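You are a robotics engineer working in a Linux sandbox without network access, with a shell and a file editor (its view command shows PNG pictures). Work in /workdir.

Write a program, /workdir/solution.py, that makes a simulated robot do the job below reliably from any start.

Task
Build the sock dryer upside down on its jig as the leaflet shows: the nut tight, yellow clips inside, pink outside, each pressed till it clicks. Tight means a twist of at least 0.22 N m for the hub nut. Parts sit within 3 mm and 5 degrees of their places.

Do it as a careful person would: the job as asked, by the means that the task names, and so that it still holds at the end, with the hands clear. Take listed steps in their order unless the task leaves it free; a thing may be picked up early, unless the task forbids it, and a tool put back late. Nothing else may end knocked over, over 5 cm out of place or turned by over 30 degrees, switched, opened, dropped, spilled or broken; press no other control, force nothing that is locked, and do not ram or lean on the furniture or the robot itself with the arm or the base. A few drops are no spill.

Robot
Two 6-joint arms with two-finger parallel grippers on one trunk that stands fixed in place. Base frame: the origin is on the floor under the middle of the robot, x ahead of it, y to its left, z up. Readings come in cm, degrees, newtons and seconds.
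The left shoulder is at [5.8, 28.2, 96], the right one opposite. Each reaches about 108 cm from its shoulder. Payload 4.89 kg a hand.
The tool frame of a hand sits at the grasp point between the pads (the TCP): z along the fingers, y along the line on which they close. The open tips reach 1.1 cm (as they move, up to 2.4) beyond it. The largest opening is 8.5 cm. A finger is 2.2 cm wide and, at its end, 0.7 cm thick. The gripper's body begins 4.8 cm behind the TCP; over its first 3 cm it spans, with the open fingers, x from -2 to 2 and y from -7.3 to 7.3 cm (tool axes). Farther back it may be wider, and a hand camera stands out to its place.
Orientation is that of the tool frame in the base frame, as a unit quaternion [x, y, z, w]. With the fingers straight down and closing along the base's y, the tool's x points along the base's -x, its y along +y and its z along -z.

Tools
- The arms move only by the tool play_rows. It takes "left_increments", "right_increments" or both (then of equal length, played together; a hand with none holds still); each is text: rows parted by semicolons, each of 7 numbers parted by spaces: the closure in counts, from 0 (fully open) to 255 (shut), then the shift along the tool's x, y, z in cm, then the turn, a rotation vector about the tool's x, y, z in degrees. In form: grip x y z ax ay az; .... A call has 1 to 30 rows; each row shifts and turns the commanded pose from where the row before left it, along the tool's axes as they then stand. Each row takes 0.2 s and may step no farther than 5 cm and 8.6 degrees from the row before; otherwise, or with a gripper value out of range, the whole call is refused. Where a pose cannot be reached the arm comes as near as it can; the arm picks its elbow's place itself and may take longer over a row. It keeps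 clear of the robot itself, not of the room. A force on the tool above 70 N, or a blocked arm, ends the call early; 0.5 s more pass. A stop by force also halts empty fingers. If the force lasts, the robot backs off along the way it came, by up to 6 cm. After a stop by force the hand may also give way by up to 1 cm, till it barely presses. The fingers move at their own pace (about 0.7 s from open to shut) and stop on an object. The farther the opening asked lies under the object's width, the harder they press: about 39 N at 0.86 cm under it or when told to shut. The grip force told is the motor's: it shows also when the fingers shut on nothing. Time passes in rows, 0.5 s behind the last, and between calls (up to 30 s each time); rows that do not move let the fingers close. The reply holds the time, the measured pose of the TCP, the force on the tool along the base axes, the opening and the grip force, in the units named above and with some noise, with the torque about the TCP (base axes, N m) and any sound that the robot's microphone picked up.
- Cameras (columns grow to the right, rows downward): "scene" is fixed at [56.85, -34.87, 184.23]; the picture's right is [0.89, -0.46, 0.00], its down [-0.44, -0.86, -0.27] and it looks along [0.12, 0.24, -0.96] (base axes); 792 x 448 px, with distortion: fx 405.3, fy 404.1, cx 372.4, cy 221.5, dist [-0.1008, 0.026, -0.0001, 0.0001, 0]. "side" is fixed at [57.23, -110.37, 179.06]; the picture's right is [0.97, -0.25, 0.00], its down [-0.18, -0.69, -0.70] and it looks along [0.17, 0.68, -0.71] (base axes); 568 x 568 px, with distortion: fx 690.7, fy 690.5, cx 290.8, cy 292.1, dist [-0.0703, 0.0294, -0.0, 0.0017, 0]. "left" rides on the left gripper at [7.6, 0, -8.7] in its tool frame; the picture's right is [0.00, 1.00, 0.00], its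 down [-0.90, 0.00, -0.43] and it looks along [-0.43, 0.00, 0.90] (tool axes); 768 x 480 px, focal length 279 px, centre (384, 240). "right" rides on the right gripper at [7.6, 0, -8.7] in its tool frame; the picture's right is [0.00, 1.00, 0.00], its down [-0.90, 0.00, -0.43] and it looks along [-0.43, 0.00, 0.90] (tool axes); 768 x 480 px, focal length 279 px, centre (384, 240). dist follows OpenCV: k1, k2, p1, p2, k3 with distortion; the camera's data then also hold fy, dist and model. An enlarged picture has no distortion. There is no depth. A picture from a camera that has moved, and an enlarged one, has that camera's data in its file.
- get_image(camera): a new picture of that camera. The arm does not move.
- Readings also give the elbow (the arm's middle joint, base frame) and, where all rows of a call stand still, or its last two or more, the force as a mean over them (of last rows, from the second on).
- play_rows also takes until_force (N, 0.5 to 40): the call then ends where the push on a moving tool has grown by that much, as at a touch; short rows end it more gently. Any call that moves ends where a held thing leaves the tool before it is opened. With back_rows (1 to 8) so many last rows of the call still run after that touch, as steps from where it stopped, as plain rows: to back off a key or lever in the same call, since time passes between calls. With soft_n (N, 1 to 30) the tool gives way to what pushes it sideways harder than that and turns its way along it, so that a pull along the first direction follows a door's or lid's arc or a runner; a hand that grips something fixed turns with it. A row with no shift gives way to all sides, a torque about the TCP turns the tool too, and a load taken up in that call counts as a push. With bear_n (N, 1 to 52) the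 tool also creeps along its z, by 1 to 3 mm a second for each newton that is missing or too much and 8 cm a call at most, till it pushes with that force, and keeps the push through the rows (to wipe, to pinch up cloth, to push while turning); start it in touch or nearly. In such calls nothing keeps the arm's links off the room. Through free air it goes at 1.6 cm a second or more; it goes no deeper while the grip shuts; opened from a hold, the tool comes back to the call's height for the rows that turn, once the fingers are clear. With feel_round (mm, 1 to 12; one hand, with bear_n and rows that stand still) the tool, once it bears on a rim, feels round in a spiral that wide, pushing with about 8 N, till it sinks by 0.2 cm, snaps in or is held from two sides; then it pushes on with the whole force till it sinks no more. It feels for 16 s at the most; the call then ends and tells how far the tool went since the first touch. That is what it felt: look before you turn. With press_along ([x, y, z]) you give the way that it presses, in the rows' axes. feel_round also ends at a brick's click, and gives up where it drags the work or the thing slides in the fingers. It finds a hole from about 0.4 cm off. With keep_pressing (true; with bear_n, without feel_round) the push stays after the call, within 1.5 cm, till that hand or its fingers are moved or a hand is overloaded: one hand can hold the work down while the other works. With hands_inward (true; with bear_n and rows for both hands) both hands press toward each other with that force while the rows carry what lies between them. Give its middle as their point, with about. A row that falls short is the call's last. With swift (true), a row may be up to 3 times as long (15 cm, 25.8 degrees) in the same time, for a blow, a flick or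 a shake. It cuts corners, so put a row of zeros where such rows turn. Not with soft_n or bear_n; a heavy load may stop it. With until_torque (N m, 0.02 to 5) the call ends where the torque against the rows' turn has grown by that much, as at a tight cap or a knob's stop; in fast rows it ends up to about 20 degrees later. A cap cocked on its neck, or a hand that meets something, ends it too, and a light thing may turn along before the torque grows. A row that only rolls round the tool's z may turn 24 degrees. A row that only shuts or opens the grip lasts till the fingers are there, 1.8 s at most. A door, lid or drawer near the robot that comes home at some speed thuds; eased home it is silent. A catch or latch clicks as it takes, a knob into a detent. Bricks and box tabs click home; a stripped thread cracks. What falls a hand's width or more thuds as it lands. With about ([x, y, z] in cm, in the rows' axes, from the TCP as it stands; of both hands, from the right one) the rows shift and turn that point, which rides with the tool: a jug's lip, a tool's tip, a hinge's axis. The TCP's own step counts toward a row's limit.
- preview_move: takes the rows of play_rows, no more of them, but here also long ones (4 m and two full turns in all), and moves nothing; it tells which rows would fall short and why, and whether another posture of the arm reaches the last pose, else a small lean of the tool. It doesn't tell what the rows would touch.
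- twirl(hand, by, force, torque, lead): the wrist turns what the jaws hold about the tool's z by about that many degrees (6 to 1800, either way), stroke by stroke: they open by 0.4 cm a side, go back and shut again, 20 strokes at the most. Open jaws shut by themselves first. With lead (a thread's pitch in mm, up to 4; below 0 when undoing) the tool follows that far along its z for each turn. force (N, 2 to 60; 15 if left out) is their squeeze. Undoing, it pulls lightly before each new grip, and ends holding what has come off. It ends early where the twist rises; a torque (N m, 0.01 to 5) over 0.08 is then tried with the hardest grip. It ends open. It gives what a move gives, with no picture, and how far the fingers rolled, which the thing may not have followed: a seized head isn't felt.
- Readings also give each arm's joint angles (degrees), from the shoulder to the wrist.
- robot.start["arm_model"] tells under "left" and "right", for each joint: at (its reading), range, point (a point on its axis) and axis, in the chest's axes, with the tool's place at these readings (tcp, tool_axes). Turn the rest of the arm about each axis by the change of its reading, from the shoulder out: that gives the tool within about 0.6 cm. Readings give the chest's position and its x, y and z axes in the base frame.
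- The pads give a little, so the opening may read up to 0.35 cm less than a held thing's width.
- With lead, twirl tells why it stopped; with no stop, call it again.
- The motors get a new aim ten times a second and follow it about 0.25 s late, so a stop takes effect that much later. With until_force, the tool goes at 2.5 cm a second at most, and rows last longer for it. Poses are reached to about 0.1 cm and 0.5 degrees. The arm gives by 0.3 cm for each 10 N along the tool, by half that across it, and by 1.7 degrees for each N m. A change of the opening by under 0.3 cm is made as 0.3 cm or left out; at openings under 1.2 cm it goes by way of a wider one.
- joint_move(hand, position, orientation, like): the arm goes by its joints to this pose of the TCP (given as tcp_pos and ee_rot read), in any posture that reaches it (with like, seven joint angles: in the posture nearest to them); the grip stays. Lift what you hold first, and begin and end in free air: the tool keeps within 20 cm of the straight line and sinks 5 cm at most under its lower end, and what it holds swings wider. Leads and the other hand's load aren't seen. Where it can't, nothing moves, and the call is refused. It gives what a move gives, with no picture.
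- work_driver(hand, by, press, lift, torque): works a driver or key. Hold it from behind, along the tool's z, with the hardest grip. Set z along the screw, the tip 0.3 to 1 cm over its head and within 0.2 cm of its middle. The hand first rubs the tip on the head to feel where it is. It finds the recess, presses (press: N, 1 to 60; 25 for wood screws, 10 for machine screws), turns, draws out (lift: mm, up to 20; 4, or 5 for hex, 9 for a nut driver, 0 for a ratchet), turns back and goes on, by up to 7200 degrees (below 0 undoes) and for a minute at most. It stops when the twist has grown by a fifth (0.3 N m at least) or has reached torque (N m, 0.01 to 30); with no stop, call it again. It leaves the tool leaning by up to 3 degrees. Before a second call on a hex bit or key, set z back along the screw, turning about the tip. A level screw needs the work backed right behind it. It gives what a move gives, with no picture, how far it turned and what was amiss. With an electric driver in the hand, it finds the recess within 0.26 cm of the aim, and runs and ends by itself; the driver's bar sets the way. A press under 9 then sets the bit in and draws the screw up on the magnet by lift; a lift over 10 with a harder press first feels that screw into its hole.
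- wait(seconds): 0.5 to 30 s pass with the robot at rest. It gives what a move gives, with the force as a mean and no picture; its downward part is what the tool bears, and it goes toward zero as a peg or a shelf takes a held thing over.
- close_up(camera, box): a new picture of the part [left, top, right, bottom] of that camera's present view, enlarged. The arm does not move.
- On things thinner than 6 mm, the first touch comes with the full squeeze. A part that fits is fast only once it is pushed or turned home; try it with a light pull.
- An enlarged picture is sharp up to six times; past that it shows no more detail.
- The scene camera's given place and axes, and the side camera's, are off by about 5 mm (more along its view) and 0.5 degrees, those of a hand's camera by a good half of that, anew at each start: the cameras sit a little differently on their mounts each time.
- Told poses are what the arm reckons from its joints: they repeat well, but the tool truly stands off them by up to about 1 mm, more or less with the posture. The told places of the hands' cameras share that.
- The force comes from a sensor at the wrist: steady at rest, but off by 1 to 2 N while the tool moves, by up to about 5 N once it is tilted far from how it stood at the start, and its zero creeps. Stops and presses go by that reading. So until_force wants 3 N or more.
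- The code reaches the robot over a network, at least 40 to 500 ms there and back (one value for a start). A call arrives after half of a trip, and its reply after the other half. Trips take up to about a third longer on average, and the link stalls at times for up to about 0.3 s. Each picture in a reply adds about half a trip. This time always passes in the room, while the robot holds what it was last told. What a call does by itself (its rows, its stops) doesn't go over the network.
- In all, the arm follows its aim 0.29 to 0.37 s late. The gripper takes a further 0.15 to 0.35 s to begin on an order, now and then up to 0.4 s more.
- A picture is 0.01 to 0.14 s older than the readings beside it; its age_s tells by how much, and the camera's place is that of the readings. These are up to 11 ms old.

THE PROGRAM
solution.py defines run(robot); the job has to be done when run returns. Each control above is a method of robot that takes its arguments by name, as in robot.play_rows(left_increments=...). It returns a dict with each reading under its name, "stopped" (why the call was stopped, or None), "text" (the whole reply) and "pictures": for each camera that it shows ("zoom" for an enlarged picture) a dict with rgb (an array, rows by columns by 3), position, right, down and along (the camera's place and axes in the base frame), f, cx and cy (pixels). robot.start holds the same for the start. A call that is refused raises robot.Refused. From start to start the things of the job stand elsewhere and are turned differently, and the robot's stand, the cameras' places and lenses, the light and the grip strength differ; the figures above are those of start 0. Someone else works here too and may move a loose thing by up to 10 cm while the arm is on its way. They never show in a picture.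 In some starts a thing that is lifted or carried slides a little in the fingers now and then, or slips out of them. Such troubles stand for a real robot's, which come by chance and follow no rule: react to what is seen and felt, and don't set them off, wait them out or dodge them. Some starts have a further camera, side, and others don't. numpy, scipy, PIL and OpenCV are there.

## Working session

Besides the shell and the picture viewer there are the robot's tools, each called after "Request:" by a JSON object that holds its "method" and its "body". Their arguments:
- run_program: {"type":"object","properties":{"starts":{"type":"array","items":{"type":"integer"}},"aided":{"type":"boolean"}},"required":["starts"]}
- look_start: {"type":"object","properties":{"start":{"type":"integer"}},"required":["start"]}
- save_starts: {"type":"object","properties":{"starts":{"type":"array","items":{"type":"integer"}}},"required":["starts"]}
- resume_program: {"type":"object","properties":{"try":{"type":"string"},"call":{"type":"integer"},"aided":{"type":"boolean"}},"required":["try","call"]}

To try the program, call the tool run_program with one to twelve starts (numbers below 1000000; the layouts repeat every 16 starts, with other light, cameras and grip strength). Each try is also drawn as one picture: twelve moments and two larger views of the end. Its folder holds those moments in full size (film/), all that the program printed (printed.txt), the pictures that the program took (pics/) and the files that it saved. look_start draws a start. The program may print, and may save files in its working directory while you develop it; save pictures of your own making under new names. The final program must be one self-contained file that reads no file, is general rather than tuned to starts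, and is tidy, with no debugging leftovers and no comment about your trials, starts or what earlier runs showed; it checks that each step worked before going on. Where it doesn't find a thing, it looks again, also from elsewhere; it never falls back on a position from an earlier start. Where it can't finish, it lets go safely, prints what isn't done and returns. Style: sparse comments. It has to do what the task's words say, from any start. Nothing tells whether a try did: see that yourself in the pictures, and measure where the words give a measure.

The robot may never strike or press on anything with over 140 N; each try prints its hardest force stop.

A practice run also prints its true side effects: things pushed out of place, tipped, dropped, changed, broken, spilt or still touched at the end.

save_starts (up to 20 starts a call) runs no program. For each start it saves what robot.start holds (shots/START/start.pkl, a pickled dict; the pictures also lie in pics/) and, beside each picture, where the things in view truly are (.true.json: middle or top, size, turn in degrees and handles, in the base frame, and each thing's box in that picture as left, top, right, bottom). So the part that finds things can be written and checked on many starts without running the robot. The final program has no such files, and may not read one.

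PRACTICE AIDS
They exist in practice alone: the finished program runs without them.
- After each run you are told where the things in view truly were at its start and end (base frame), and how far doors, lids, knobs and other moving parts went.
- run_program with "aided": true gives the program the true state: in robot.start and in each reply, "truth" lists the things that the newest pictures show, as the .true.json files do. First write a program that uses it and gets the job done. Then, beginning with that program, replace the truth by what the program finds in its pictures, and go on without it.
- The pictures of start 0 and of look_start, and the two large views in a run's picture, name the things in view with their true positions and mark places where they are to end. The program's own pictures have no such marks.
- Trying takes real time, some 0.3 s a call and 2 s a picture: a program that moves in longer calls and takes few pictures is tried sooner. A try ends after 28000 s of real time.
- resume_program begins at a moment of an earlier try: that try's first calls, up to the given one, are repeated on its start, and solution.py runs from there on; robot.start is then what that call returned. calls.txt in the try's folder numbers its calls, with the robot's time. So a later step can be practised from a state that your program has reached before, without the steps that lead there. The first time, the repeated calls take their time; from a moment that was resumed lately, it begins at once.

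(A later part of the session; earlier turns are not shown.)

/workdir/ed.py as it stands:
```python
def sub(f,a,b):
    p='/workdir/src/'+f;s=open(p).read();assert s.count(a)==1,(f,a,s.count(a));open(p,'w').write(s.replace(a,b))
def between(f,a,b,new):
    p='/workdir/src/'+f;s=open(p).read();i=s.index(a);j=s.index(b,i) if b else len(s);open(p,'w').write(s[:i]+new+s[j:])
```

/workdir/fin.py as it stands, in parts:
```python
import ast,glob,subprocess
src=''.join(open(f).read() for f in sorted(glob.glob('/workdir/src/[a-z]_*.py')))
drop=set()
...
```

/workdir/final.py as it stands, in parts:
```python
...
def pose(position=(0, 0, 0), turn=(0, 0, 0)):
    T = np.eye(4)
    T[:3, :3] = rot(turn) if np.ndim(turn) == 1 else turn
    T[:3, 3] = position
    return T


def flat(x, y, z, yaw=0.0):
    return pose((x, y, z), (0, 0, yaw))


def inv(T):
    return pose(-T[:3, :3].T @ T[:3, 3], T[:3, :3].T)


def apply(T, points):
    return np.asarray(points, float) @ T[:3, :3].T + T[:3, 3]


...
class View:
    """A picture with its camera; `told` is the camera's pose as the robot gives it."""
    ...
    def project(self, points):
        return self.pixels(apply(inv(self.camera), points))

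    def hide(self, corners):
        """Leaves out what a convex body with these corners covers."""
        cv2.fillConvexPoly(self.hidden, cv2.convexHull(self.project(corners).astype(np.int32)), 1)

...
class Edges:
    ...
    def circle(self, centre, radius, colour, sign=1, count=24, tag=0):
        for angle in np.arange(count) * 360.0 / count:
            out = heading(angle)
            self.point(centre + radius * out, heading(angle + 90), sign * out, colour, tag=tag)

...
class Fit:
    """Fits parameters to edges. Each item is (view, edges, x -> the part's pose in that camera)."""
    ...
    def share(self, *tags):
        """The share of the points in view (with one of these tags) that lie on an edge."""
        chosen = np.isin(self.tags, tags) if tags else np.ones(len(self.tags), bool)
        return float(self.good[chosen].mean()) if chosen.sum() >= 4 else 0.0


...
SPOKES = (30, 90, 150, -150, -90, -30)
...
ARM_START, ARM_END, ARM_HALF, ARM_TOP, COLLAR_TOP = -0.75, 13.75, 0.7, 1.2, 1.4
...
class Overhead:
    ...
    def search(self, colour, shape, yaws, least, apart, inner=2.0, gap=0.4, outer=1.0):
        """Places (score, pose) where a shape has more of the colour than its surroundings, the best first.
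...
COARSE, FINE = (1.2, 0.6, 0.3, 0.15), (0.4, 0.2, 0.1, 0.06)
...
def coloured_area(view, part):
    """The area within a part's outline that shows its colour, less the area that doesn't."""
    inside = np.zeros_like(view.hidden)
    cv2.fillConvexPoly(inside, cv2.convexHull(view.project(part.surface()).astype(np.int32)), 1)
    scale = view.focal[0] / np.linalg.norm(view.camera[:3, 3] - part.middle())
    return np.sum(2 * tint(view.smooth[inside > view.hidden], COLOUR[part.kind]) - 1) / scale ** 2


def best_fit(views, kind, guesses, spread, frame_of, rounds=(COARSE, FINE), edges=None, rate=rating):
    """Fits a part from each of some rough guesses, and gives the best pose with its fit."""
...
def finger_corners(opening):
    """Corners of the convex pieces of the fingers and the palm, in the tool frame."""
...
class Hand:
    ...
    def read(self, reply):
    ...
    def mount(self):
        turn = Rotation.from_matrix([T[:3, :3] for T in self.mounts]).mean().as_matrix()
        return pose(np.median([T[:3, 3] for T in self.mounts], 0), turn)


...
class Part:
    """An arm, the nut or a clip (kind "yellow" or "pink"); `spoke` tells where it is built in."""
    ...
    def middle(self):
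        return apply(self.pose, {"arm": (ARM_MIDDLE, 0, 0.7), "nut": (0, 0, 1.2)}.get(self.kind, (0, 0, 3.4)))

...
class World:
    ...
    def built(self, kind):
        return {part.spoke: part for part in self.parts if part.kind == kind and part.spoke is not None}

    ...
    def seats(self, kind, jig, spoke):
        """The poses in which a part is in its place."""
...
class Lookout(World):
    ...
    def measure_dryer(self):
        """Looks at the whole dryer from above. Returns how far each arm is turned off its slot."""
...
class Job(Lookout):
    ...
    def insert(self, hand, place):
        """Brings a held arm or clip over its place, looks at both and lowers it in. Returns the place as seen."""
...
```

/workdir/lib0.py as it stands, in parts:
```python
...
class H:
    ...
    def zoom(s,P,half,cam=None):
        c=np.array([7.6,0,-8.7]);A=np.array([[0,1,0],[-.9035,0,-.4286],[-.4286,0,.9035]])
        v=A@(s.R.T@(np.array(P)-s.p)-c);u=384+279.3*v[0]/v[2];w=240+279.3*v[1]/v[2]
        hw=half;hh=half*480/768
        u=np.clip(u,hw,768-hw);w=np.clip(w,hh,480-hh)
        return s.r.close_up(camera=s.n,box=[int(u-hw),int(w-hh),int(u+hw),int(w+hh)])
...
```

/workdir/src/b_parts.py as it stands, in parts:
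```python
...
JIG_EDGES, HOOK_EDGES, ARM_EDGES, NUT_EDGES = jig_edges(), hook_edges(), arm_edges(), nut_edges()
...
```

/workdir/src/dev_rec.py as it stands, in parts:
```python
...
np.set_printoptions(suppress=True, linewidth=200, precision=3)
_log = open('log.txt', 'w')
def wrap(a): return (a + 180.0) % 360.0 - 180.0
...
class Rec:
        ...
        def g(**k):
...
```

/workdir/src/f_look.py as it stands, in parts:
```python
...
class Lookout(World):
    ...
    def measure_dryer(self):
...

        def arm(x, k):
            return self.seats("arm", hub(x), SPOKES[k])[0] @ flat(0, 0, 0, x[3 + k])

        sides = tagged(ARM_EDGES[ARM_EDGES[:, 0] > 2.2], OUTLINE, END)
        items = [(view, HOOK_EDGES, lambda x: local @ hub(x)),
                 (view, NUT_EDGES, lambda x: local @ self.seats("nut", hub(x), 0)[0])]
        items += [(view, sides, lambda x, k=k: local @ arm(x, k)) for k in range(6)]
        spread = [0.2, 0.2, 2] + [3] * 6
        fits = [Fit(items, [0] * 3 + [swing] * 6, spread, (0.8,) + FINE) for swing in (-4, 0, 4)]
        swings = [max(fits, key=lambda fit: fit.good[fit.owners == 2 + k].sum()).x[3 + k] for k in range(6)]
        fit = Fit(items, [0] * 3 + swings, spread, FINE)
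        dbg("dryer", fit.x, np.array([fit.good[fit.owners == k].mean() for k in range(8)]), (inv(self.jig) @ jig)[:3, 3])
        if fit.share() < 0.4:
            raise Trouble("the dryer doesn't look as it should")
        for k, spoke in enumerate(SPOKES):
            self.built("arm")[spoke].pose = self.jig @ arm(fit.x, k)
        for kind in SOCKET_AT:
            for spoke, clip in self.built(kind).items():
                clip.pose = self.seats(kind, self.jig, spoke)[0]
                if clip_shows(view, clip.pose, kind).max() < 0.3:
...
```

View /workdir/v/m.png

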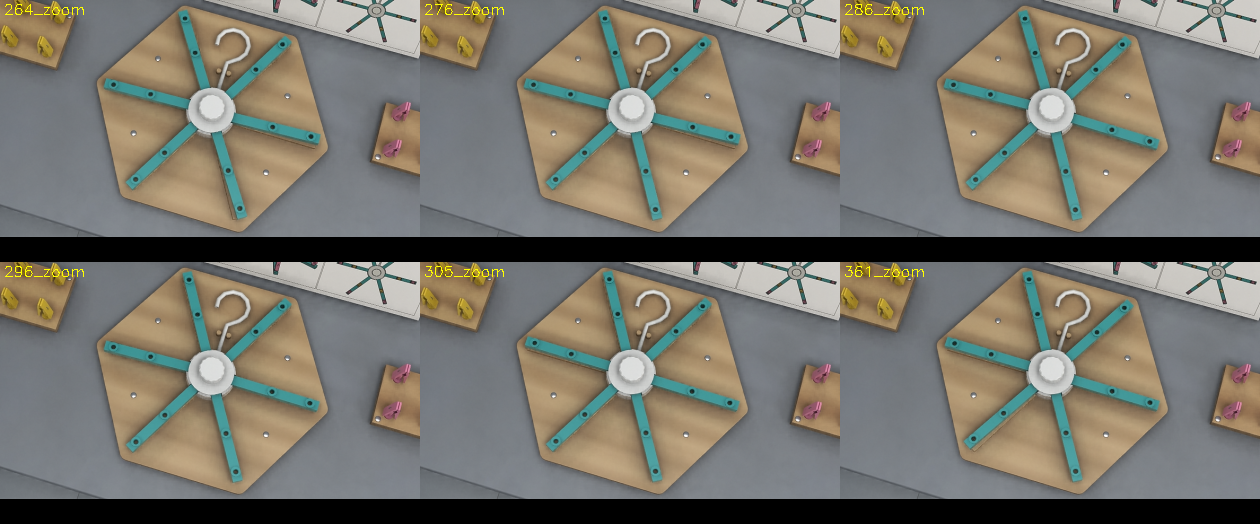

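```bash
cd /workdir && ls runs/057_start106/state* | tr '\n' ' '; cat > off.py <<'E'
"""offline helpers: load the dev code, a state, and pictures of a try"""
import pickle,json,cv2,numpy as np,glob,os
os.makedirs('/tmp/rp',exist_ok=True)
src=''.join(open(f).read() for f in sorted(glob.glob('/workdir/src/[a-z]_*.py')))+open('/workdir/src/dev_rec.py').read().replace("open('log.txt', 'w')","__import__('sys').stdout")
exec(compile(src,'sol','exec'),globals())
def picture(run,name):
    j=json.load(open(f'/workdir/runs/{run}/pics/{name}.json')); j['rgb']=cv2.imread(f'/workdir/runs/{run}/pics/{name}.png')[...,::-1]; return j
def load(path):
    d=pickle.load(open(path,'rb')); job=Job.__new__(Job); job.__dict__.update(d); job.robot=None; job.parts=[]; job.hands=[]
    for x in d['parts']:
        p=Part.__new__(Part); p.__dict__.update(x); job.parts.append(p)
    for x in d['hands']:
        h=Hand.__new__(Hand); h.__dict__.update(x); h.part=None if x['part'] is None else job.parts[x['part']]; job.hands.append(h)
    return job
E
cat > /tmp/a.py <<'E'
import sys; sys.path.insert(0,'/workdir')
from off import *
import off
st=sorted(glob.glob('/workdir/runs/057_start106/state_*.pkl'),key=lambda f:int(f.split('_')[-1][:-4]))
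job=load(st[-3])
for n in sorted(glob.glob('/workdir/runs/055_start106/pics/*zoom.json')):
    j=json.load(open(n))
    k=int(os.path.basename(n)[:3])
    if j['position'][2]>170 and k<470:
        def scene(at=None,size=None):
            v=View(picture('055_start106',os.path.basename(n)[:-5])); v.camera=job.scene_shift@v.told; return v
        job.scene=scene; off.dbg=lambda *a: print(k,a[1].round(2),end=' ')
        job.measure_dryer()
        print(np.array([apply(inv(job.jig @ flat(0, 0, 0, s)) @ job.built('arm')[s].pose, (12.5, 0, 0))[1] for s in SPOKES]).round(2))
E
python3 /tmp/a.py
```

```text
runs/057_start106/state_100.pkl runs/057_start106/state_119.pkl runs/057_start106/state_138.pkl runs/057_start106/state_152.pkl runs/057_start106/state_171.pkl runs/057_start106/state_178.pkl runs/057_start106/state_185.pkl runs/057_start106/state_197.pkl runs/057_start106/state_207.pkl runs/057_start106/state_218.pkl runs/057_start106/state_22.pkl runs/057_start106/state_228.pkl runs/057_start106/state_237.pkl runs/057_start106/state_246.pkl runs/057_start106/state_256.pkl runs/057_start106/state_259.pkl runs/057_start106/state_280.pkl runs/057_start106/state_41.pkl runs/057_start106/state_60.pkl runs/057_start106/state_80.pkl 252 [-0.04  0.11 -1.18  3.26  3.21  4.54  3.93  3.68  2.03] [0.52 0.43 0.61 0.44 0.46 0.21]
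264 [-0.02  0.11 -1.23  3.25  3.21  1.37  3.97  3.69  2.03] [ 0.5   0.4  -0.11  0.44  0.47  0.21]
276 [-0.02  0.11 -1.24  3.3   3.28  1.46  1.    3.66  2.01] [ 0.51  0.41 -0.09 -0.21  0.46  0.21]
286 [-0.06  0.11 -1.33  3.36  3.29  1.53  1.13  0.59  2.21] [ 0.52  0.43 -0.08 -0.23 -0.27  0.21]
296 [-0.06  0.09 -1.2   0.3   3.25  1.56  1.11  0.6   2.17] [-0.14  0.46 -0.02 -0.18 -0.24  0.21]
305 [ 0.02  0.11 -1.45  0.42  0.95  1.79  1.2   0.68  2.24] [-0.2  -0.19 -0.09 -0.2  -0.2   0.22]
315 [ 0.03  0.11 -1.47  0.45  0.93  1.81  1.18  0.71  0.49] [-0.2  -0.2  -0.09 -0.21 -0.2  -0.16]
327 [ 0.01  0.1  -1.33  0.32  0.72  2.77  1.26  0.74  0.44] [-0.19 -0.19  0.17 -0.15 -0.17 -0.16]
338 [ 0.01  0.1  -1.27  0.35  0.94  2.74  1.12  0.69  0.41] [-0.18 -0.14  0.18 -0.16 -0.17 -0.15]
350 [ 0.02  0.1  -1.3   0.42  0.87  2.8   1.01  0.74  0.47] [-0.17 -0.16  0.18 -0.19 -0.16 -0.14]
361 [ 0.01  0.1  -1.26  0.47  0.97  2.74  1.02  0.75  0.48] [-0.14 -0.13  0.18 -0.18 -0.15 -0.13]
363 [ 0.02  0.11 -1.41  0.64  1.24 -0.47  1.24  0.88  0.58] [-0.14 -0.12 -0.57 -0.18 -0.15 -0.13]
374 [ 0.02  0.09 -1.23  0.63  1.19 -0.49  1.2   0.86  0.55] [-0.12 -0.08 -0.51 -0.12 -0.11 -0.11]
386 [-0.04  0.11 -1.34  0.77  1.33 -0.4   1.35  1.02  0.7 ] [-0.06 -0.01 -0.51 -0.17 -0.17 -0.12]
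397 [ 0.06  0.06 -1.02  0.81  1.43 -0.45  1.26  0.99  0.7 ] [-0.07 -0.01 -0.44 -0.01  0.01 -0.03]
409 [-0.02  0.01 -0.33  0.81  1.37 -0.41  1.28  1.05  0.7 ] [ 0.11  0.23 -0.17  0.18  0.12  0.06]
418 [ 0.06  0.06 -1.1   0.87  0.1  -0.32  1.3   1.04  0.71] [-0.07 -0.33 -0.44 -0.02  0.   -0.05]
430 [ 0.03 -0.01  0.26  0.83  0.   -0.22  1.21  0.94  0.59] [0.23 0.04 0.01 0.35 0.31 0.21]
462 [ 0.03 -0.01  0.23  0.85  0.01 -0.22  1.25  0.98  1.27] [ 0.22  0.03 -0.    0.35  0.31  0.35]
```

```bash
cd /workdir && cat > /tmp/a.py <<'E'
import sys; sys.path.insert(0,'/workdir')
from off import *
import off
job=load('/workdir/runs/057_start106/state_256.pkl')
out=[]
for name in ('361_zoom','363_zoom'):
    vs=[]
    def scene(at=None,size=None):
        v=View(picture('055_start106',name)); v.camera=job.scene_shift@v.told; vs.append(v); return v
    job.scene=scene
    job.measure_dryer()
    v=vs[0]; im=cv2.resize(v.rgb.astype(np.uint8),None,fx=4,fy=4,interpolation=cv2.INTER_CUBIC)
    arm=job.built('arm')[150]
    for p in v.project(apply(arm.pose,ARM_EDGES[:,:3])): cv2.circle(im,tuple(((p+.5)*4).astype(int)),1,(255,0,0),-1)
    c=((v.project(arm.middle())+.5)*4).astype(int); out.append(im[c[1]-300:c[1]+300,c[0]-320:c[0]+320])
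    print(v.size, [round(coloured_area(v,Part('arm',job.seats('arm',job.jig,150)[0]@flat(0,0,0,s))),1) for s in range(-6,7)])
cv2.imwrite('/workdir/v/m.png',np.hstack(out)[...,::-1])
E
python3 /tmp/a.py; sed -n '/^def arm_edges/,/^def nut_edges/p' src/b_parts.py
```

```text
dryer [ 0.012  0.097 -1.257  0.467  0.968  2.745  1.023  0.753  0.475] [0.757 0.638 0.802 0.944 0.189 0.682 0.968 0.738] [ 0.053 -0.005 -0.209]
[792 447] [np.float64(5.4), np.float64(8.0), np.float64(10.5), np.float64(11.5), np.float64(10.7), np.float64(7.6), np.float64(4.3), np.float64(1.2), np.float64(-1.8), np.float64(-5.1), np.float64(-8.2), np.float64(-10.9), np.float64(-12.8)]
dryer [ 0.024  0.107 -1.413  0.64   1.236 -0.474  1.237  0.878  0.577] [0.635 0.67  0.77  0.857 0.773 0.682 0.968 0.73 ] [ 0.053 -0.005 -0.209]
[792 447] [np.float64(5.4), np.float64(8.0), np.float64(10.5), np.float64(11.4), np.float64(10.7), np.float64(7.6), np.float64(4.3), np.float64(1.2), np.float64(-1.8), np.float64(-5.1), np.float64(-8.3), np.float64(-10.9), np.float64(-12.7)]
def arm_edges():
    edges = Edges()
    for sign in (1, -1):
        side = np.array([0, sign * ARM_HALF, ARM_TOP])
        edges.wall(side + (ARM_START + 0.1, 0, 0), side + (ARM_END - 0.1, 0, 0), (0, sign, 0), ARM_TOP, TEAL, tag=OUTLINE)
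    for x, sign in ((ARM_START, -1), (ARM_END, 1)):
        edges.wall((x, -0.6, ARM_TOP), (x, 0.6, ARM_TOP), (sign, 0, 0), ARM_TOP, TEAL, spacing=0.1, tag=END)
    edges.circle(ARM_TOP * UP, 0.325, LIGHT, sign=-1, count=20, tag=HOLE)
    for x in SOCKET_AT.values():
        edges.circle(np.array([x, 0, 1.3]), 0.31, LIGHT, sign=-1, count=20, tag=BORE)
    return edges.table()


def nut_edges():
```

View /workdir/v/m.png

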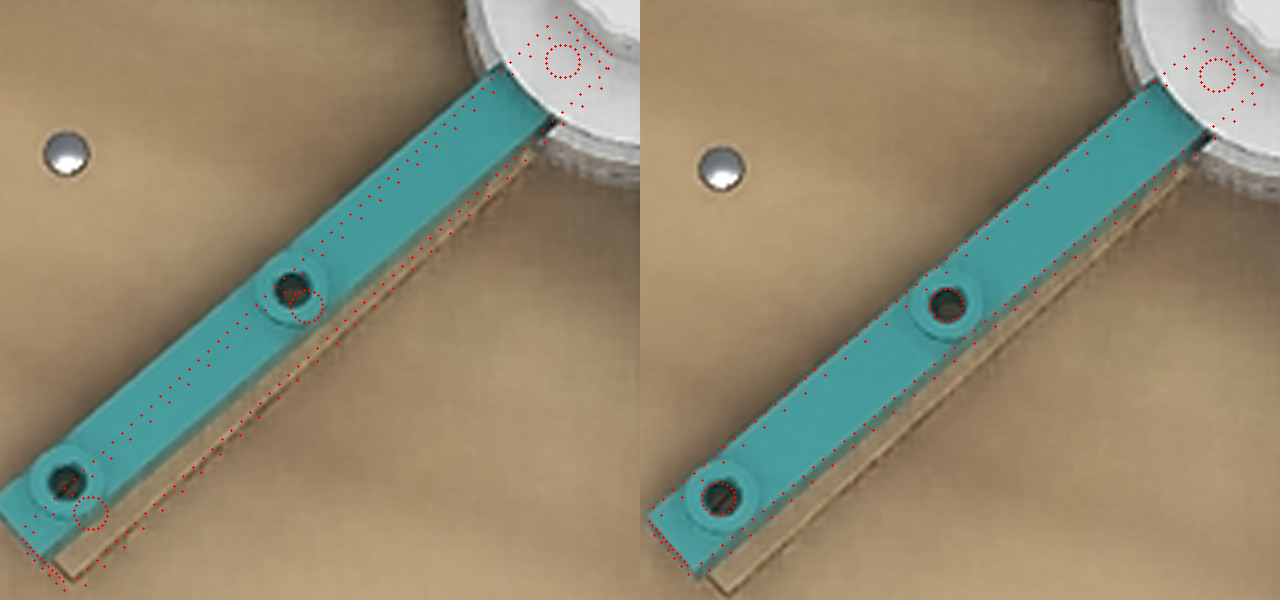

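```bash
cd /workdir && ls -d runs/*/ | while read d; do [ -f $d/log.pkl ] && echo -n "$(basename $d) "; done; echo; nproc; cat > /tmp/e.py <<'E'
from ed import *
sub('f_look.py','''        spread = [0.2, 0.2, 2] + [3] * 6
        fits = [Fit(items, [0] * 3 + [swing] * 6, spread, (0.8,) + FINE) for swing in (-4, 0, 4)]
        swings = [max(fits, key=lambda fit: fit.good[fit.owners == 2 + k].sum()).x[3 + k] for k in range(6)]
        fit = Fit(items, [0] * 3 + swings, spread, FINE)
''','''        swings = [max(np.arange(-9, 9.1, 0.5), key=lambda swing: coloured_area(view, Part("arm", seat @ flat(0, 0, 0, swing))))
                  for spoke in SPOKES for seat in self.seats("arm", self.jig, spoke)]
        fit = Fit(items, [0] * 3 + swings, [0.2, 0.2, 2] + [3] * 6, FINE)
''')
E
PYTHONPATH=. python3 /tmp/e.py
cat > dry.py <<'E'
import sys; sys.path.insert(0,'/workdir')
from off import *
import off,re
from multiprocessing import Pool
def one(run):
    start,log=pickle.load(open(run+'/log.pkl','rb'))
    states=sorted((int(f.split('_')[-1][:-4]),f) for f in glob.glob(run+'/state_*.pkl'))
    lines=open(run+'/log.txt').read().split('\n'); old={}
    for i,l in enumerate(lines):
        if l.startswith('dryer'):
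            n=int(re.search(r'#(\d+)',[x for x in lines[i-3:i] if '#' in x][-1]).group(1)); a=re.findall(r'\[([^\]]*)\]',l); old[n]=(np.array(a[0].split(),float),np.array(a[1].split(),float))
    res=[]
    for n,(x,sh) in old.items():
        st=[f for m,f in states if m<n]
        if not st: continue
        job=load(st[-1]); pic=log[n-1][2]['pictures']['zoom']
        if len(job.built('arm'))<6: continue
        def scene(at=None,size=None):
            v=View(pic); v.camera=job.scene_shift@v.told; return v
        job.scene=scene; got=[]; off.dbg=lambda *a: got.append(a)
        try: job.measure_dryer()
        except Trouble: pass
        res.append((os.path.basename(run),n,x,sh,got[0][1],got[0][2]))
    return res
if __name__=='__main__':
    runs=[os.path.dirname(f) for p in ('047','050','052','057') for f in glob.glob(f'/workdir/runs/{p}_*/log.pkl')]
    R=sum(Pool(4).map(one,runs),[])
    pickle.dump(R,open('/tmp/dry.pkl','wb'))
    d=np.array([np.abs((r[2][3:]+r[2][2])-(r[4][3:]+r[4][2])).max() for r in R]); print(len(R),'abs diff',np.percentile(d,(50,90,99,100)))
    print('min share old',np.sort([r[3][2:].min() for r in R])[:12]); print('min share new',np.sort([r[5][2:].min() for r in R])[:12])
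    print('hub diff',np.percentile([abs(r[2][2]-r[4][2]) for r in R],(50,90,100)))
    for r,e in zip(R,d):
        if e>0.5 or r[5][2:].min()<0.45: print(r[0],r[1],r[2][2:].round(1),r[3][2:].round(2),'\n    ',r[4][2:].round(1),r[5][2:].round(2))
E
time python3 dry.py
```

```text
005_start4 006_start4 007_start4 009_start0 009_start1 010_start1 011_start0 013_start9 014_start0 015_start0 016_start0 019_start9 021_start3 022_start4 023_start4 024_start4 026_start0 026_start3 026_start5 026_start6 027_start10 027_start6 027_start7 027_start8 028_start7 029_start7 030_start43 030_start44 030_start45 030_start46 030_start47 031_start47 032_start47 033_start47 034_start49 034_start50 034_start52 034_start54 034_start57 035_start48 035_start51 035_start53 035_start55 035_start56 035_start58 036_start58 037_start58 038_start58 039_start58 040_start58 041_start58 042_start12 042_start3 043_start12 044_start12 045_start12 046_start12 047_start36 047_start37 047_start38 047_start39 047_start40 047_start41 047_start42 047_start59 047_start60 047_start61 047_start62 047_start63 048_start0 048_start9 050_start76 050_start77 050_start78 050_start79 050_start80 050_start81 050_start82 050_start83 050_start84 050_start85 050_start86 050_start87 051_start81 052_start100 052_start101 052_start115 052_start88 052_start89 052_start90 052_start91 052_start93 052_start95 052_start96 052_start97 052_start99 053_start93 054_start93 056_start106 056_start113 057_start106 057_start113 
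2
363 abs diff [0.009 0.017 2.487 2.805]
min share old [0.091 0.121 0.129 0.136 0.136 0.136 0.136 0.152 0.389 0.397 0.397 0.397]
min share new [0.381 0.389 0.389 0.389 0.406 0.413 0.413 0.429 0.429 0.429 0.429 0.464]
hub diff [0.012 0.032 0.094]
047_start61 223 [-1.2  0.5  1.2  2.8  0.7  0.9  0.9] [0.72 0.82 0.09 0.69 0.88 0.71] 
     [-1.2  0.6  1.3  0.3  0.7  0.9  0.9] [0.71 0.83 0.63 0.7  0.88 0.71]
050_start76 265 [-1.2  0.9  1.1  1.1  0.9  1.   0.3] [0.71 0.85 0.65 0.78 0.96 0.4 ] 
     [-1.2  0.8  1.   1.   0.9  0.9  0.2] [0.71 0.85 0.66 0.78 0.96 0.38]
050_start76 507 [ 0.2  1.   0.9  0.9  0.   0.9 -0.7] [0.63 0.96 0.41 0.61 1.   0.41] 
     [ 0.2  1.   0.9  0.9  0.   0.9 -0.7] [0.63 0.95 0.42 0.61 1.   0.41]
050_start77 285 [-1.  -0.1  0.4  2.4  0.6 -0.1 -0.6] [0.7  0.85 0.15 0.69 0.91 0.58] 
     [-1.1 -0.   0.5  0.4  0.7 -0.  -0.6] [0.71 0.85 0.67 0.69 0.93 0.6 ]
050_start85 202 [-0.8 -0.5  3.2  1.4  1.2  0.5 -1. ] [0.8  0.83 0.62 0.7  0.83 0.43] 
     [-0.7 -0.5  3.2  1.4  1.1  0.4 -1. ] [0.79 0.84 0.63 0.7  0.84 0.43]
050_start85 211 [-0.4 -0.5 -0.3  1.4  1.1  0.4 -0.9] [0.81 0.84 0.61 0.7  0.86 0.43] 
     [-0.4 -0.5 -0.3  1.4  1.1  0.4 -1. ] [0.81 0.84 0.61 0.69 0.87 0.43]
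050_start85 222 [-0.7 -0.5 -0.3  1.1  1.1  0.5 -0.9] [0.77 0.86 0.69 0.72 0.84 0.4 ] 
     [-0.7 -0.5 -0.3  1.1  1.1  0.4 -1. ] [0.77 0.87 0.7  0.72 0.85 0.39]
050_start85 231 [ 0.6 -0.7 -0.3  1.2  1.2  0.5 -0.9] [0.81 0.79 0.58 0.74 0.87 0.4 ] 
     [ 0.6 -0.7 -0.3  1.2  1.2  0.5 -0.9] [0.81 0.81 0.58 0.73 0.87 0.39]
050_start85 242 [ 0.2 -0.7 -0.4  1.   0.4  0.4 -1. ] [0.79 0.85 0.6  0.7  0.83 0.41] 
     [ 0.2 -0.7 -0.4  1.1  0.5  0.4 -1. ] [0.79 0.87 0.59 0.7  0.83 0.41]
050_start85 253 [-0.1 -0.7 -0.3 -0.7  0.5  0.4 -1. ] [0.71 0.86 0.74 0.7  0.84 0.39] 
     [-0.1 -0.7 -0.3 -0.7  0.5  0.4 -1. ] [0.71 0.86 0.74 0.7  0.84 0.39]
050_start85 273 [-0.4 -1.  -0.5 -0.6  0.5  0.5 -0.6] [0.75 0.86 0.67 0.67 0.86 0.43] 
     [-0.4 -1.  -0.5 -0.6  0.5  0.5 -0.6] [0.75 0.85 0.67 0.67 0.86 0.43]
050_start85 293 [-0.6 -0.6 -0.5 -0.7  0.2  0.6 -0.6] [0.76 0.85 0.65 0.68 0.82 0.43] 
     [-0.6 -0.7 -0.5 -0.7  0.2  0.5 -0.6] [0.76 0.85 0.65 0.68 0.83 0.43]
050_start85 313 [-0.4 -0.6 -0.5 -0.4  0.2  0.4 -0.5] [0.81 0.85 0.72 0.71 0.85 0.41] 
     [-0.3 -0.6 -0.5 -0.4  0.2  0.4 -0.5] [0.8  0.85 0.72 0.71 0.85 0.41]
052_start90 254 [-1.   0.4  0.5  2.3  0.5  1.3  1.8] [0.79 0.9  0.12 0.77 0.95 0.71] 
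     [-1.1  0.5  0.6  0.6  0.6  1.4  1.9] [0.71 0.87 0.66 0.79 0.95 0.71]
052_start90 265 [-1.   0.6  0.5  2.3  0.5  1.3  1.9] [0.79 0.9  0.14 0.76 0.95 0.7 ] 
     [-1.1  0.6  0.6  0.3  0.6  1.4  2. ] [0.71 0.87 0.68 0.77 0.95 0.7 ]
052_start90 276 [-1.   0.7  0.7  2.3  0.4  1.3  2. ] [0.79 0.92 0.14 0.76 0.95 0.71] 
     [-1.1  0.7  0.8 -0.2  0.5  1.4  2. ] [0.71 0.88 0.66 0.76 0.95 0.71]
052_start90 287 [-1.   0.9  0.9  2.3  0.3  1.3  1.9] [0.79 0.92 0.14 0.76 0.95 0.71] 
     [-1.1  0.9  1.1 -0.2  0.5  1.4  2. ] [0.73 0.89 0.66 0.77 0.95 0.71]
052_start90 298 [-0.9  0.9  0.8  2.3  0.2  1.3  2. ] [0.78 0.94 0.14 0.76 0.95 0.73] 
     [-1.   1.   1.  -0.2  0.4  1.4  2.1] [0.71 0.92 0.66 0.78 0.95 0.74]
052_start90 329 [-1.   1.   0.6  2.3  0.1  1.3  0.8] [0.82 0.98 0.13 0.76 0.97 0.75] 
     [-1.1  1.   0.8 -0.5  0.2  1.3  0.8] [0.72 0.91 0.66 0.77 0.97 0.75]
real	0m51.476s
user	1m27.580s
sys	0m2.753s
```

```bash
cd /workdir && cat > seat.py <<'E'
import sys; sys.path.insert(0,'/workdir')
from off import *
import off,re
from multiprocessing import Pool
def pin_height(view, seat):
    tip = seat @ flat(ARM_END, 0, 0)
    guesses=[tip @ pose(turn=(0, pitch, 0)) @ inv(tip) @ seat for pitch in (0, 2.3, 4.6)]
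    place, fit = best_fit([view], "arm", guesses, (0.3, 0.3, 0.02, 0.05, 3, 3), lambda g: tip, ((0.8,)+FINE,))
    return (inv(seat)@place)[:3,3], fit.share(), len(fit.good)
def mk(job,hand,pic,r):
    view=View(pic,hand.correction); P=view.told@inv(hand.mount())
    for corners in finger_corners(2.4): view.hide(apply(P,corners))
    return view,P
def one(run):
    start,log=pickle.load(open(run+'/log.pkl','rb'))
    lines=open(run+'/log.txt').read().split('\n'); res=[]
    for i,l in enumerate(lines):
        if l.startswith('seated') and lines[i+1].startswith('checkpoint'):
            n=int(lines[i+1].split()[1]); job=load(f'{run}/state_{n}.pkl'); name,k,r=log[n-1]
            hand=job.hands[k['camera']=='right']; view,P=mk(job,hand,r['pictures']['zoom'],r)
            spoke=min(job.built('arm'),key=lambda s:np.linalg.norm(job.built('arm')[s].middle()-P[:3,3]))
            seat=job.seats('arm',hand.jig,spoke)[0]; g=inv(seat)@P
            stirs=sum(x.startswith('stir') for x in lines[i-14:i])
            res.append((os.path.basename(run),n,g[0,3],g[0,0],g[0,2],stirs,*pin_height(view,seat)))
    return res
if __name__=='__main__':
    job=load('/workdir/runs/057_start113/state_41.pkl'); hand=job.hands[1]
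    print('bad',pin_height(mk(job,hand,picture('055_start113','097_zoom'),None)[0],job.seats('arm',hand.jig,-150)[0]))
    runs=[os.path.dirname(f) for p in ('047','050','052','057') for f in glob.glob(f'/workdir/runs/{p}_*/log.pkl')]
    R=sum(Pool(2).map(one,runs),[]); pickle.dump(R,open('/tmp/seat.pkl','wb'))
    z=np.array([r[6][2] for r in R]); print(len(R),np.percentile(z,(0,1,10,50,90,99,100)))
    import collections; print(collections.Counter((round(r[2]),int(np.sign(r[3]))) for r in R))
    for r in R:
        if abs(r[6][2])>0.2 or r[7]<0.55 or r[2]>11.5: print(r[0],r[1],np.round(r[2:5],2),r[5],r[6].round(2),round(r[7],2),r[8])
E
ls runs/057_start113/state_* | tr '\n' ' '; python3 seat.py
```

```text
runs/057_start113/state_101.pkl runs/057_start113/state_115.pkl runs/057_start113/state_134.pkl runs/057_start113/state_148.pkl runs/057_start113/state_167.pkl runs/057_start113/state_181.pkl runs/057_start113/state_199.pkl runs/057_start113/state_206.pkl runs/057_start113/state_213.pkl runs/057_start113/state_22.pkl runs/057_start113/state_225.pkl runs/057_start113/state_234.pkl runs/057_start113/state_243.pkl runs/057_start113/state_245.pkl runs/057_start113/state_264.pkl runs/057_start113/state_43.pkl runs/057_start113/state_62.pkl runs/057_start113/state_81.pkl Traceback (most recent call last):
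  File "/workdir/seat.py", line 27, in <module>
    job=load('/workdir/runs/057_start113/state_41.pkl'); hand=job.hands[1]
  File "/workdir/off.py", line 9, in load
    d=pickle.load(open(path,'rb')); job=Job.__new__(Job); job.__dict__.update(d); job.robot=None; job.parts=[]; job.hands=[]
                  ~~~~^^^^^^^^^^^
FileNotFoundError: [Errno 2] No such file or directory: '/workdir/runs/057_start113/state_41.pkl'
```

```bash
cd /workdir && sed -i 's/state_41.pkl/state_43.pkl/' seat.py && python3 seat.py
```

```text
bad (array([ 0.225, -0.2  ,  1.08 ]), 0.9, 140)
227 [-0.098 -0.072 -0.027  0.069  0.146  0.207  1.305]
Counter({(4, -1): 114, (6, -1): 28, (4, 1): 25, (3, -1): 15, (5, -1): 12, (9, -1): 12, (10, -1): 9, (13, -1): 7, (12, -1): 2, (2, -1): 2, (3, 1): 1})
047_start59 98 [ 9.65 -1.    0.01] 0 [-0.12 -0.05  0.21] 0.9 154
047_start59 136 [11.53 -0.87  0.49] 0 [-0.04 -0.03  0.05] 0.98 140
047_start41 123 [12.52 -1.    0.01] 0 [ 0.05 -0.09  0.18] 0.93 150
047_start41 147 [3.28 0.88 0.48] 4 [-0.07  0.04  0.31] 0.89 149
050_start81 79 [13.44 -0.92 -0.38] 0 [ 0.08 -0.05  0.07] 0.87 144
050_start87 63 [12.5  -1.    0.01] 0 [-0.02  0.12  0.17] 1.0 144
050_start80 81 [12.5  -1.    0.02] 0 [-0.08 -0.06  0.12] 0.9 144
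050_start83 141 [ 3.04 -0.94  0.33] 4 [-0.08  0.01  0.11] 0.2 198
052_start91 150 [11.67 -0.87  0.5 ] 0 [ 0.07 -0.11  0.08] 0.98 136
052_start93 43 [ 4.04 -1.   -0.  ] 2 [-0.18  0.07  0.2 ] 0.77 185
052_start99 113 [12.75 -0.98 -0.18] 0 [ 0.03 -0.03  1.3 ] 0.88 140
052_start96 81 [12.62 -1.    0.  ] 0 [0.05 0.   0.18] 0.94 148
057_start113 81 [13.44 -0.94 -0.33] 0 [ 0.08 -0.13  0.15] 0.87 142
```

```bash
cd /workdir && cat > /tmp/a.py <<'E'
import sys; sys.path.insert(0,'/workdir')
from seat import *
out=[]
for run,n in (('050_start83',141),('047_start41',147),('052_start99',113),('052_start93',43)):
    run='/workdir/runs/'+run; start,log=pickle.load(open(run+'/log.pkl','rb'))
    lines=open(run+'/log.txt').read().split('\n'); i=lines.index(f'checkpoint {n}')
    print('\n'.join(l[:150] for l in lines[i-26:i] if not l.startswith('   #')));print()
    out.append(cv2.resize(np.asarray(log[n-1][2]['pictures']['zoom']['rgb']),(560,350)))
cv2.imwrite('/workdir/v/m.png',np.vstack([np.hstack(out[:2]),np.hstack(out[2:])])[...,::-1])
E
python3 /tmp/a.py
```

```text
SLID
held arm [ 0.095 -0.011 -0.047  0.394  0.038 -0.006] 0.505 291 
slid 0.612 260 [ 0.085 -0.002 -0.061] [-0.07   0.66  -0.069] 
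SLID
jig [ 0.064  0.008 -0.005 -0.055  0.063  0.062] [0.98, 0.08, 0.9, 0.35]
off [-0.036 -0.044  1.408]
off [ 0.004 -0.014  0.398]
stir 0.07 [-0.002 -0.043  0.402]
stir 0.13 [ 0.064 -0.115  0.357]
stir 0.2 [ 0.063 -0.201  0.326]
stir 0.3 [ 0.138 -0.361  0.31 ]
measure arm [-0.496 -0.637 -0.004  0.013  0.02  -6.741] 0.975 198 
seated [-0.068 -0.036 -0.002] [ 0.005  0.032 -6.741]

held arm [ 0.146  0.061  0.005 -0.694  1.397  1.21 ] 0.879 99 
slid 0.912 102 [ 0.139  0.064 -0.027] [-0.941  0.88   1.203] 
held arm [-0.003  0.004 -0.076 -0.834 -0.879  0.035] 0.877 219 
slid 0.9 221 [ 0.021  0.01  -0.097] [-1.701 -0.539  0.049] 
jig [-0.002  0.005  0.     0.009  0.008 -0.006] [0.97, 0.16, 0.14, 0.04]
off [0.034 0.006 1.362]
off [-0.066  0.04   0.851]
stir 0.07 [-0.078 -0.085  0.709]
stir 0.13 [-0.048 -0.113  0.336]
stir 0.2 [-0.062 -0.104  0.346]
stir 0.3 [-0.058 -0.111  0.347]
measure arm [-0.009 -0.057  0.003 -0.001  0.002 -0.598] 0.818 154 
seated [-0.036  0.024  0.003] [-0.     0.002 -0.598]

measure arm [-0.028 -0.039 -0.002  0.005 -0.008 -0.041] 0.953 170 
measure arm [-0.    -0.046  0.008 -0.004 -0.007  0.013] 0.926 175 
held arm [ 0.042  0.058 -0.037 -0.249  1.179  0.674] 0.932 117 
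held arm [-0.073 -0.006  0.09   0.022 -1.259 -0.045] 0.825 200 
slid 0.835 200 [-0.076 -0.006  0.116] [-0.008 -1.441 -0.046] 
jig [-0.059  0.028  0.011  0.004  0.002  0.061] [0.82, 0.16, 0.0, 0.0]
off [ 0.123 -0.019  1.404]
off [0.001 0.015 0.205]
measure arm [-0.001  0.118  0.004  0.001  0.002  0.044] 0.569 144 
seated [ 0.06  -0.107  0.004] [-0.    -0.002  0.044]

measure arm [-0.005  0.019  0.013 -0.005 -0.    -0.044] 1.0 127 
held arm [-0.071  0.063  0.015 -0.066  0.639 -0.062] 0.974 114 
held arm [-0.024 -0.01   0.03  -0.264 -0.1   -0.115] 0.964 168 
jig [ 0.085 -0.069  0.002  0.004  0.043  0.025] [0.3, 0.75, 0.79, 0.64]
off [0.004 0.086 1.346]
off [0.023 0.11  1.149]
stir 0.07 [-0.006 -0.122  0.548]
stir 0.13 [ 0.048 -0.09   0.049]
measure arm [ 0.013  0.104  0.     0.001 -0.     0.187] 0.769 186 
seated [-0.104 -0.008  0.001] [0.    0.001 0.187]
```

View /workdir/v/m.png

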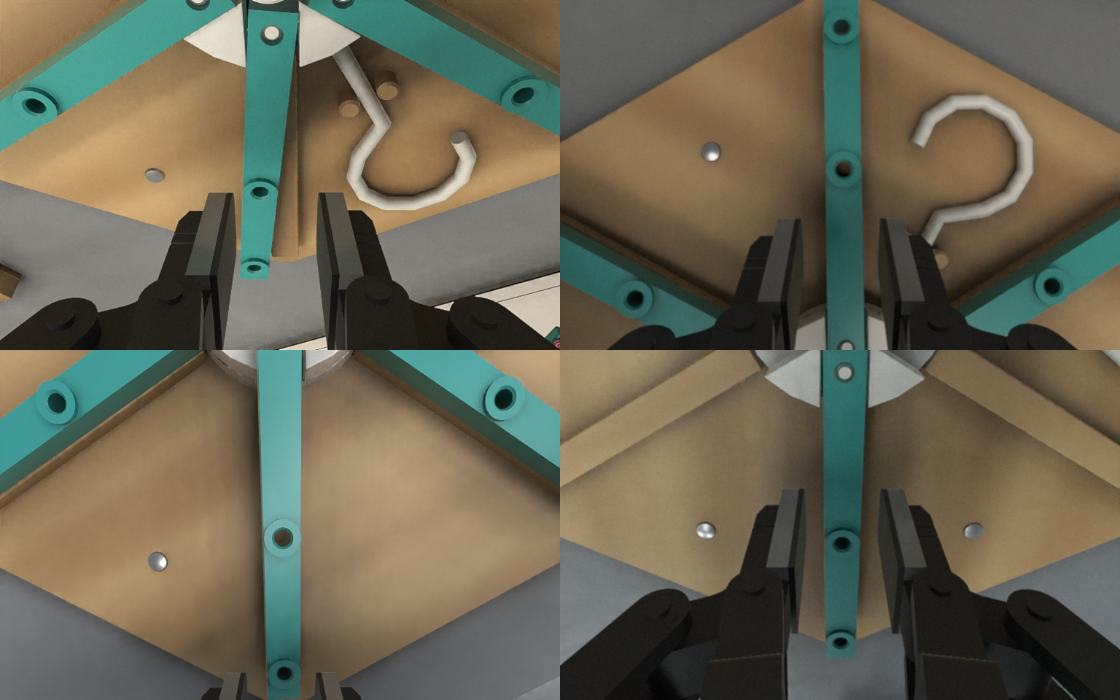

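```bash
cd /workdir && cat > /tmp/a.py <<'E'
import glob,re,pickle,numpy as np
v=[]
for f in sorted(glob.glob('/workdir/runs/0[45][0279]_*/log.txt')):
    L=open(f).read().split('\n')
    for i,l in enumerate(L):
        if ' twirl ' in l and 'rose' in l:
            z=lambda s: float(re.search(r'\[([^\]]*)\]',s).group(1).split(',')[2])
            v.append(round(z(l)-z(L[i+1]),2))
print(sorted(v))
E
python3 /tmp/a.py; grep -h -m2 " twirl " runs/057_start113/log.txt | cut -c1-700; grep -h -A3 " twirl " runs/057_start113/log.txt | tail -5 | cut -c1-600; sed -n '/def pick/,/def roomy_way/p;/def turn_nut/,/def tighten/p;/def build/,$p' src/g_job.py
```

```text
[0.05, 0.05, 0.06, 0.07, 0.07, 0.08, 0.08, 0.08, 0.09, 0.09, 0.1, 0.1, 0.1, 0.11, 0.11, 0.12, 0.12, 0.12, 0.13, 0.14, 0.14, 0.15, 0.17, 0.18, 0.18, 0.18, 0.18, 0.2, 0.2, 0.21, 0.21, 0.22, 0.23, 0.23, 0.23, 0.24, 0.24, 0.25, 0.26]
   #197 twirl l t 356.6 [83.37, 1.05, 80.72] F [0.1, 0.6, 0.3] M [-0.09, 0.02, 0.0] w 5.19 0.1 {'by': 400, 'lead': 2.0, 'force': 15, 'torque': 0.08} ['fingers rolled: 400.0', 'strokes: 4']
   #204 twirl l t 411.7 [83.36, 1.02, 80.25] F [-0.2, 0.5, 0.4] M [-0.07, -0.04, 0.0] w 5.19 0.0 {'by': 720, 'lead': 2.0, 'force': 15, 'torque': 0.08} ['fingers rolled: 720.0', 'strokes: 5']
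--
   #218 twirl l t 509.1 [83.3, 1.12, 79.91] F [-0.1, 0.4, 0.3] M [-0.02, -0.02, 0.0] w 5.19 0.1 {'by': 720, 'lead': 2.0, 'force': 15, 'torque': 0.08} ['fingers rolled: 316.0', 'strokes: 4', 'stopped: the twist at the wrist rose to the torque asked for']
   #219 play_ l t 512.0 [83.29, 0.97, 79.68] F [-0.2, 0.5, 0.5] M [-0.06, -0.02, -0.01] w 5.19 0.0 {'until_force': 5} 
   #220 wait r t 513.1 [40.28, -38.13, 103.87] F [-0.6, 1.1, 0.1] M [-0.14, -0.09, 0.01] w 2.44 0.1 {'seconds': 0.5} 
   #221 play_ l t 514.9 [83.29, 0.97, 79.71] F [0.5, 0.2, 0.1] M [0.05, -0.01, -0.01] w 3.56 45.5  
    def pick(self, hand, part, grip):
        self.hover(hand, part, grip)
        self.measure(hand, part, (0.8,) + FINE)
        try:
            self.reach_down(hand, part.pose @ grip, part.kind)
            if not part.fallen:
                self.measure(hand, part)
            self.take(hand, part)
        except Trouble:
            self.fumbled = part.fallen
            self.lose(part)
            raise
        if not hand.rise(1.5, step=0.75):
            raise Trouble(f"the {NAME[part.kind]} didn't come up")
        if part.kind not in SOCKET_AT:
            self.check_held(hand)

    def roomy_way(self, room, ways):
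    def turn_nut(self):
        part = self.built("nut")[0]
        hand = min(self.hands, key=lambda hand: distance(hand.pose, part.pose))
        seat = self.seats("nut", hand.jig, 0)[0]
        upright = [grip for cost, grip in GRIPS["nut"] if cost == 0]
        grip = min(upright, key=lambda grip: abs(posture(hand.side, seat @ grip)[1] + 40))
        hand.opening = OPENING["nut"]
        self.go(hand, raised(seat @ grip, HOVER["nut"]))
        place, fit = fit_pose([hand.look(apply(seat, (0, 0, 1)), 10)], NUT_EDGES, raised(seat, part.pose[2, 3] - seat[2, 3]),
                              (0.06, 0.06, 1, 1, 1, 0.05), (0.8,) + FINE)
        dbg("nut", fit.x, fit.share(), place[:3, 3] - seat[:3, 3], truth_of(self.robot, "nut", place))
        if fit.share() < 0.35:
            raise self.lose(part)
        part.pose, height = place, max(0.0, place[2, 3] - seat[2, 3])
        self.reach_down(hand, raised(seat @ grip, height), "nut")
        if height > 0.12 and not self.twirl(hand, 720):
            part.pose = raised(seat, max(0.0, height - 2 * NUT_PITCH))
        else:
            hand.move(seat @ grip, until_force=5)
            self.tighten(hand)
            part.pose = seat
        self.let_go(hand, "nut")

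    def tighten(self, hand):
    def build(self):
        troubles = 0
        for _ in range(150):
            if not self.steps_left() or troubles > 19:
                break
            try:
                if troubles and self.blocks:
                    self.recover()
                self.steps_left()[0][1]()
                troubles = 0
                checkpoint(self)
            except (Trouble, ValueError, self.robot.Refused) as trouble:
                print(f"Trouble: {trouble}.")
                dbg(traceback.format_exc()) if isinstance(trouble, ValueError) else 0
                dbg("TROUBLE", trouble)
                troubles += 1

    def finish(self):
        for hand in self.hands:
            try:
                self.free(hand)
                self.park(hand)
            except (Trouble, ValueError, self.robot.Refused) as trouble:
                print(f"Trouble: {trouble}.")
        missing = [name for name, _ in self.steps_left()] + self.doubts
        print("Not done: " + "; ".join(missing) + "." if missing else "The dryer is built.")
```

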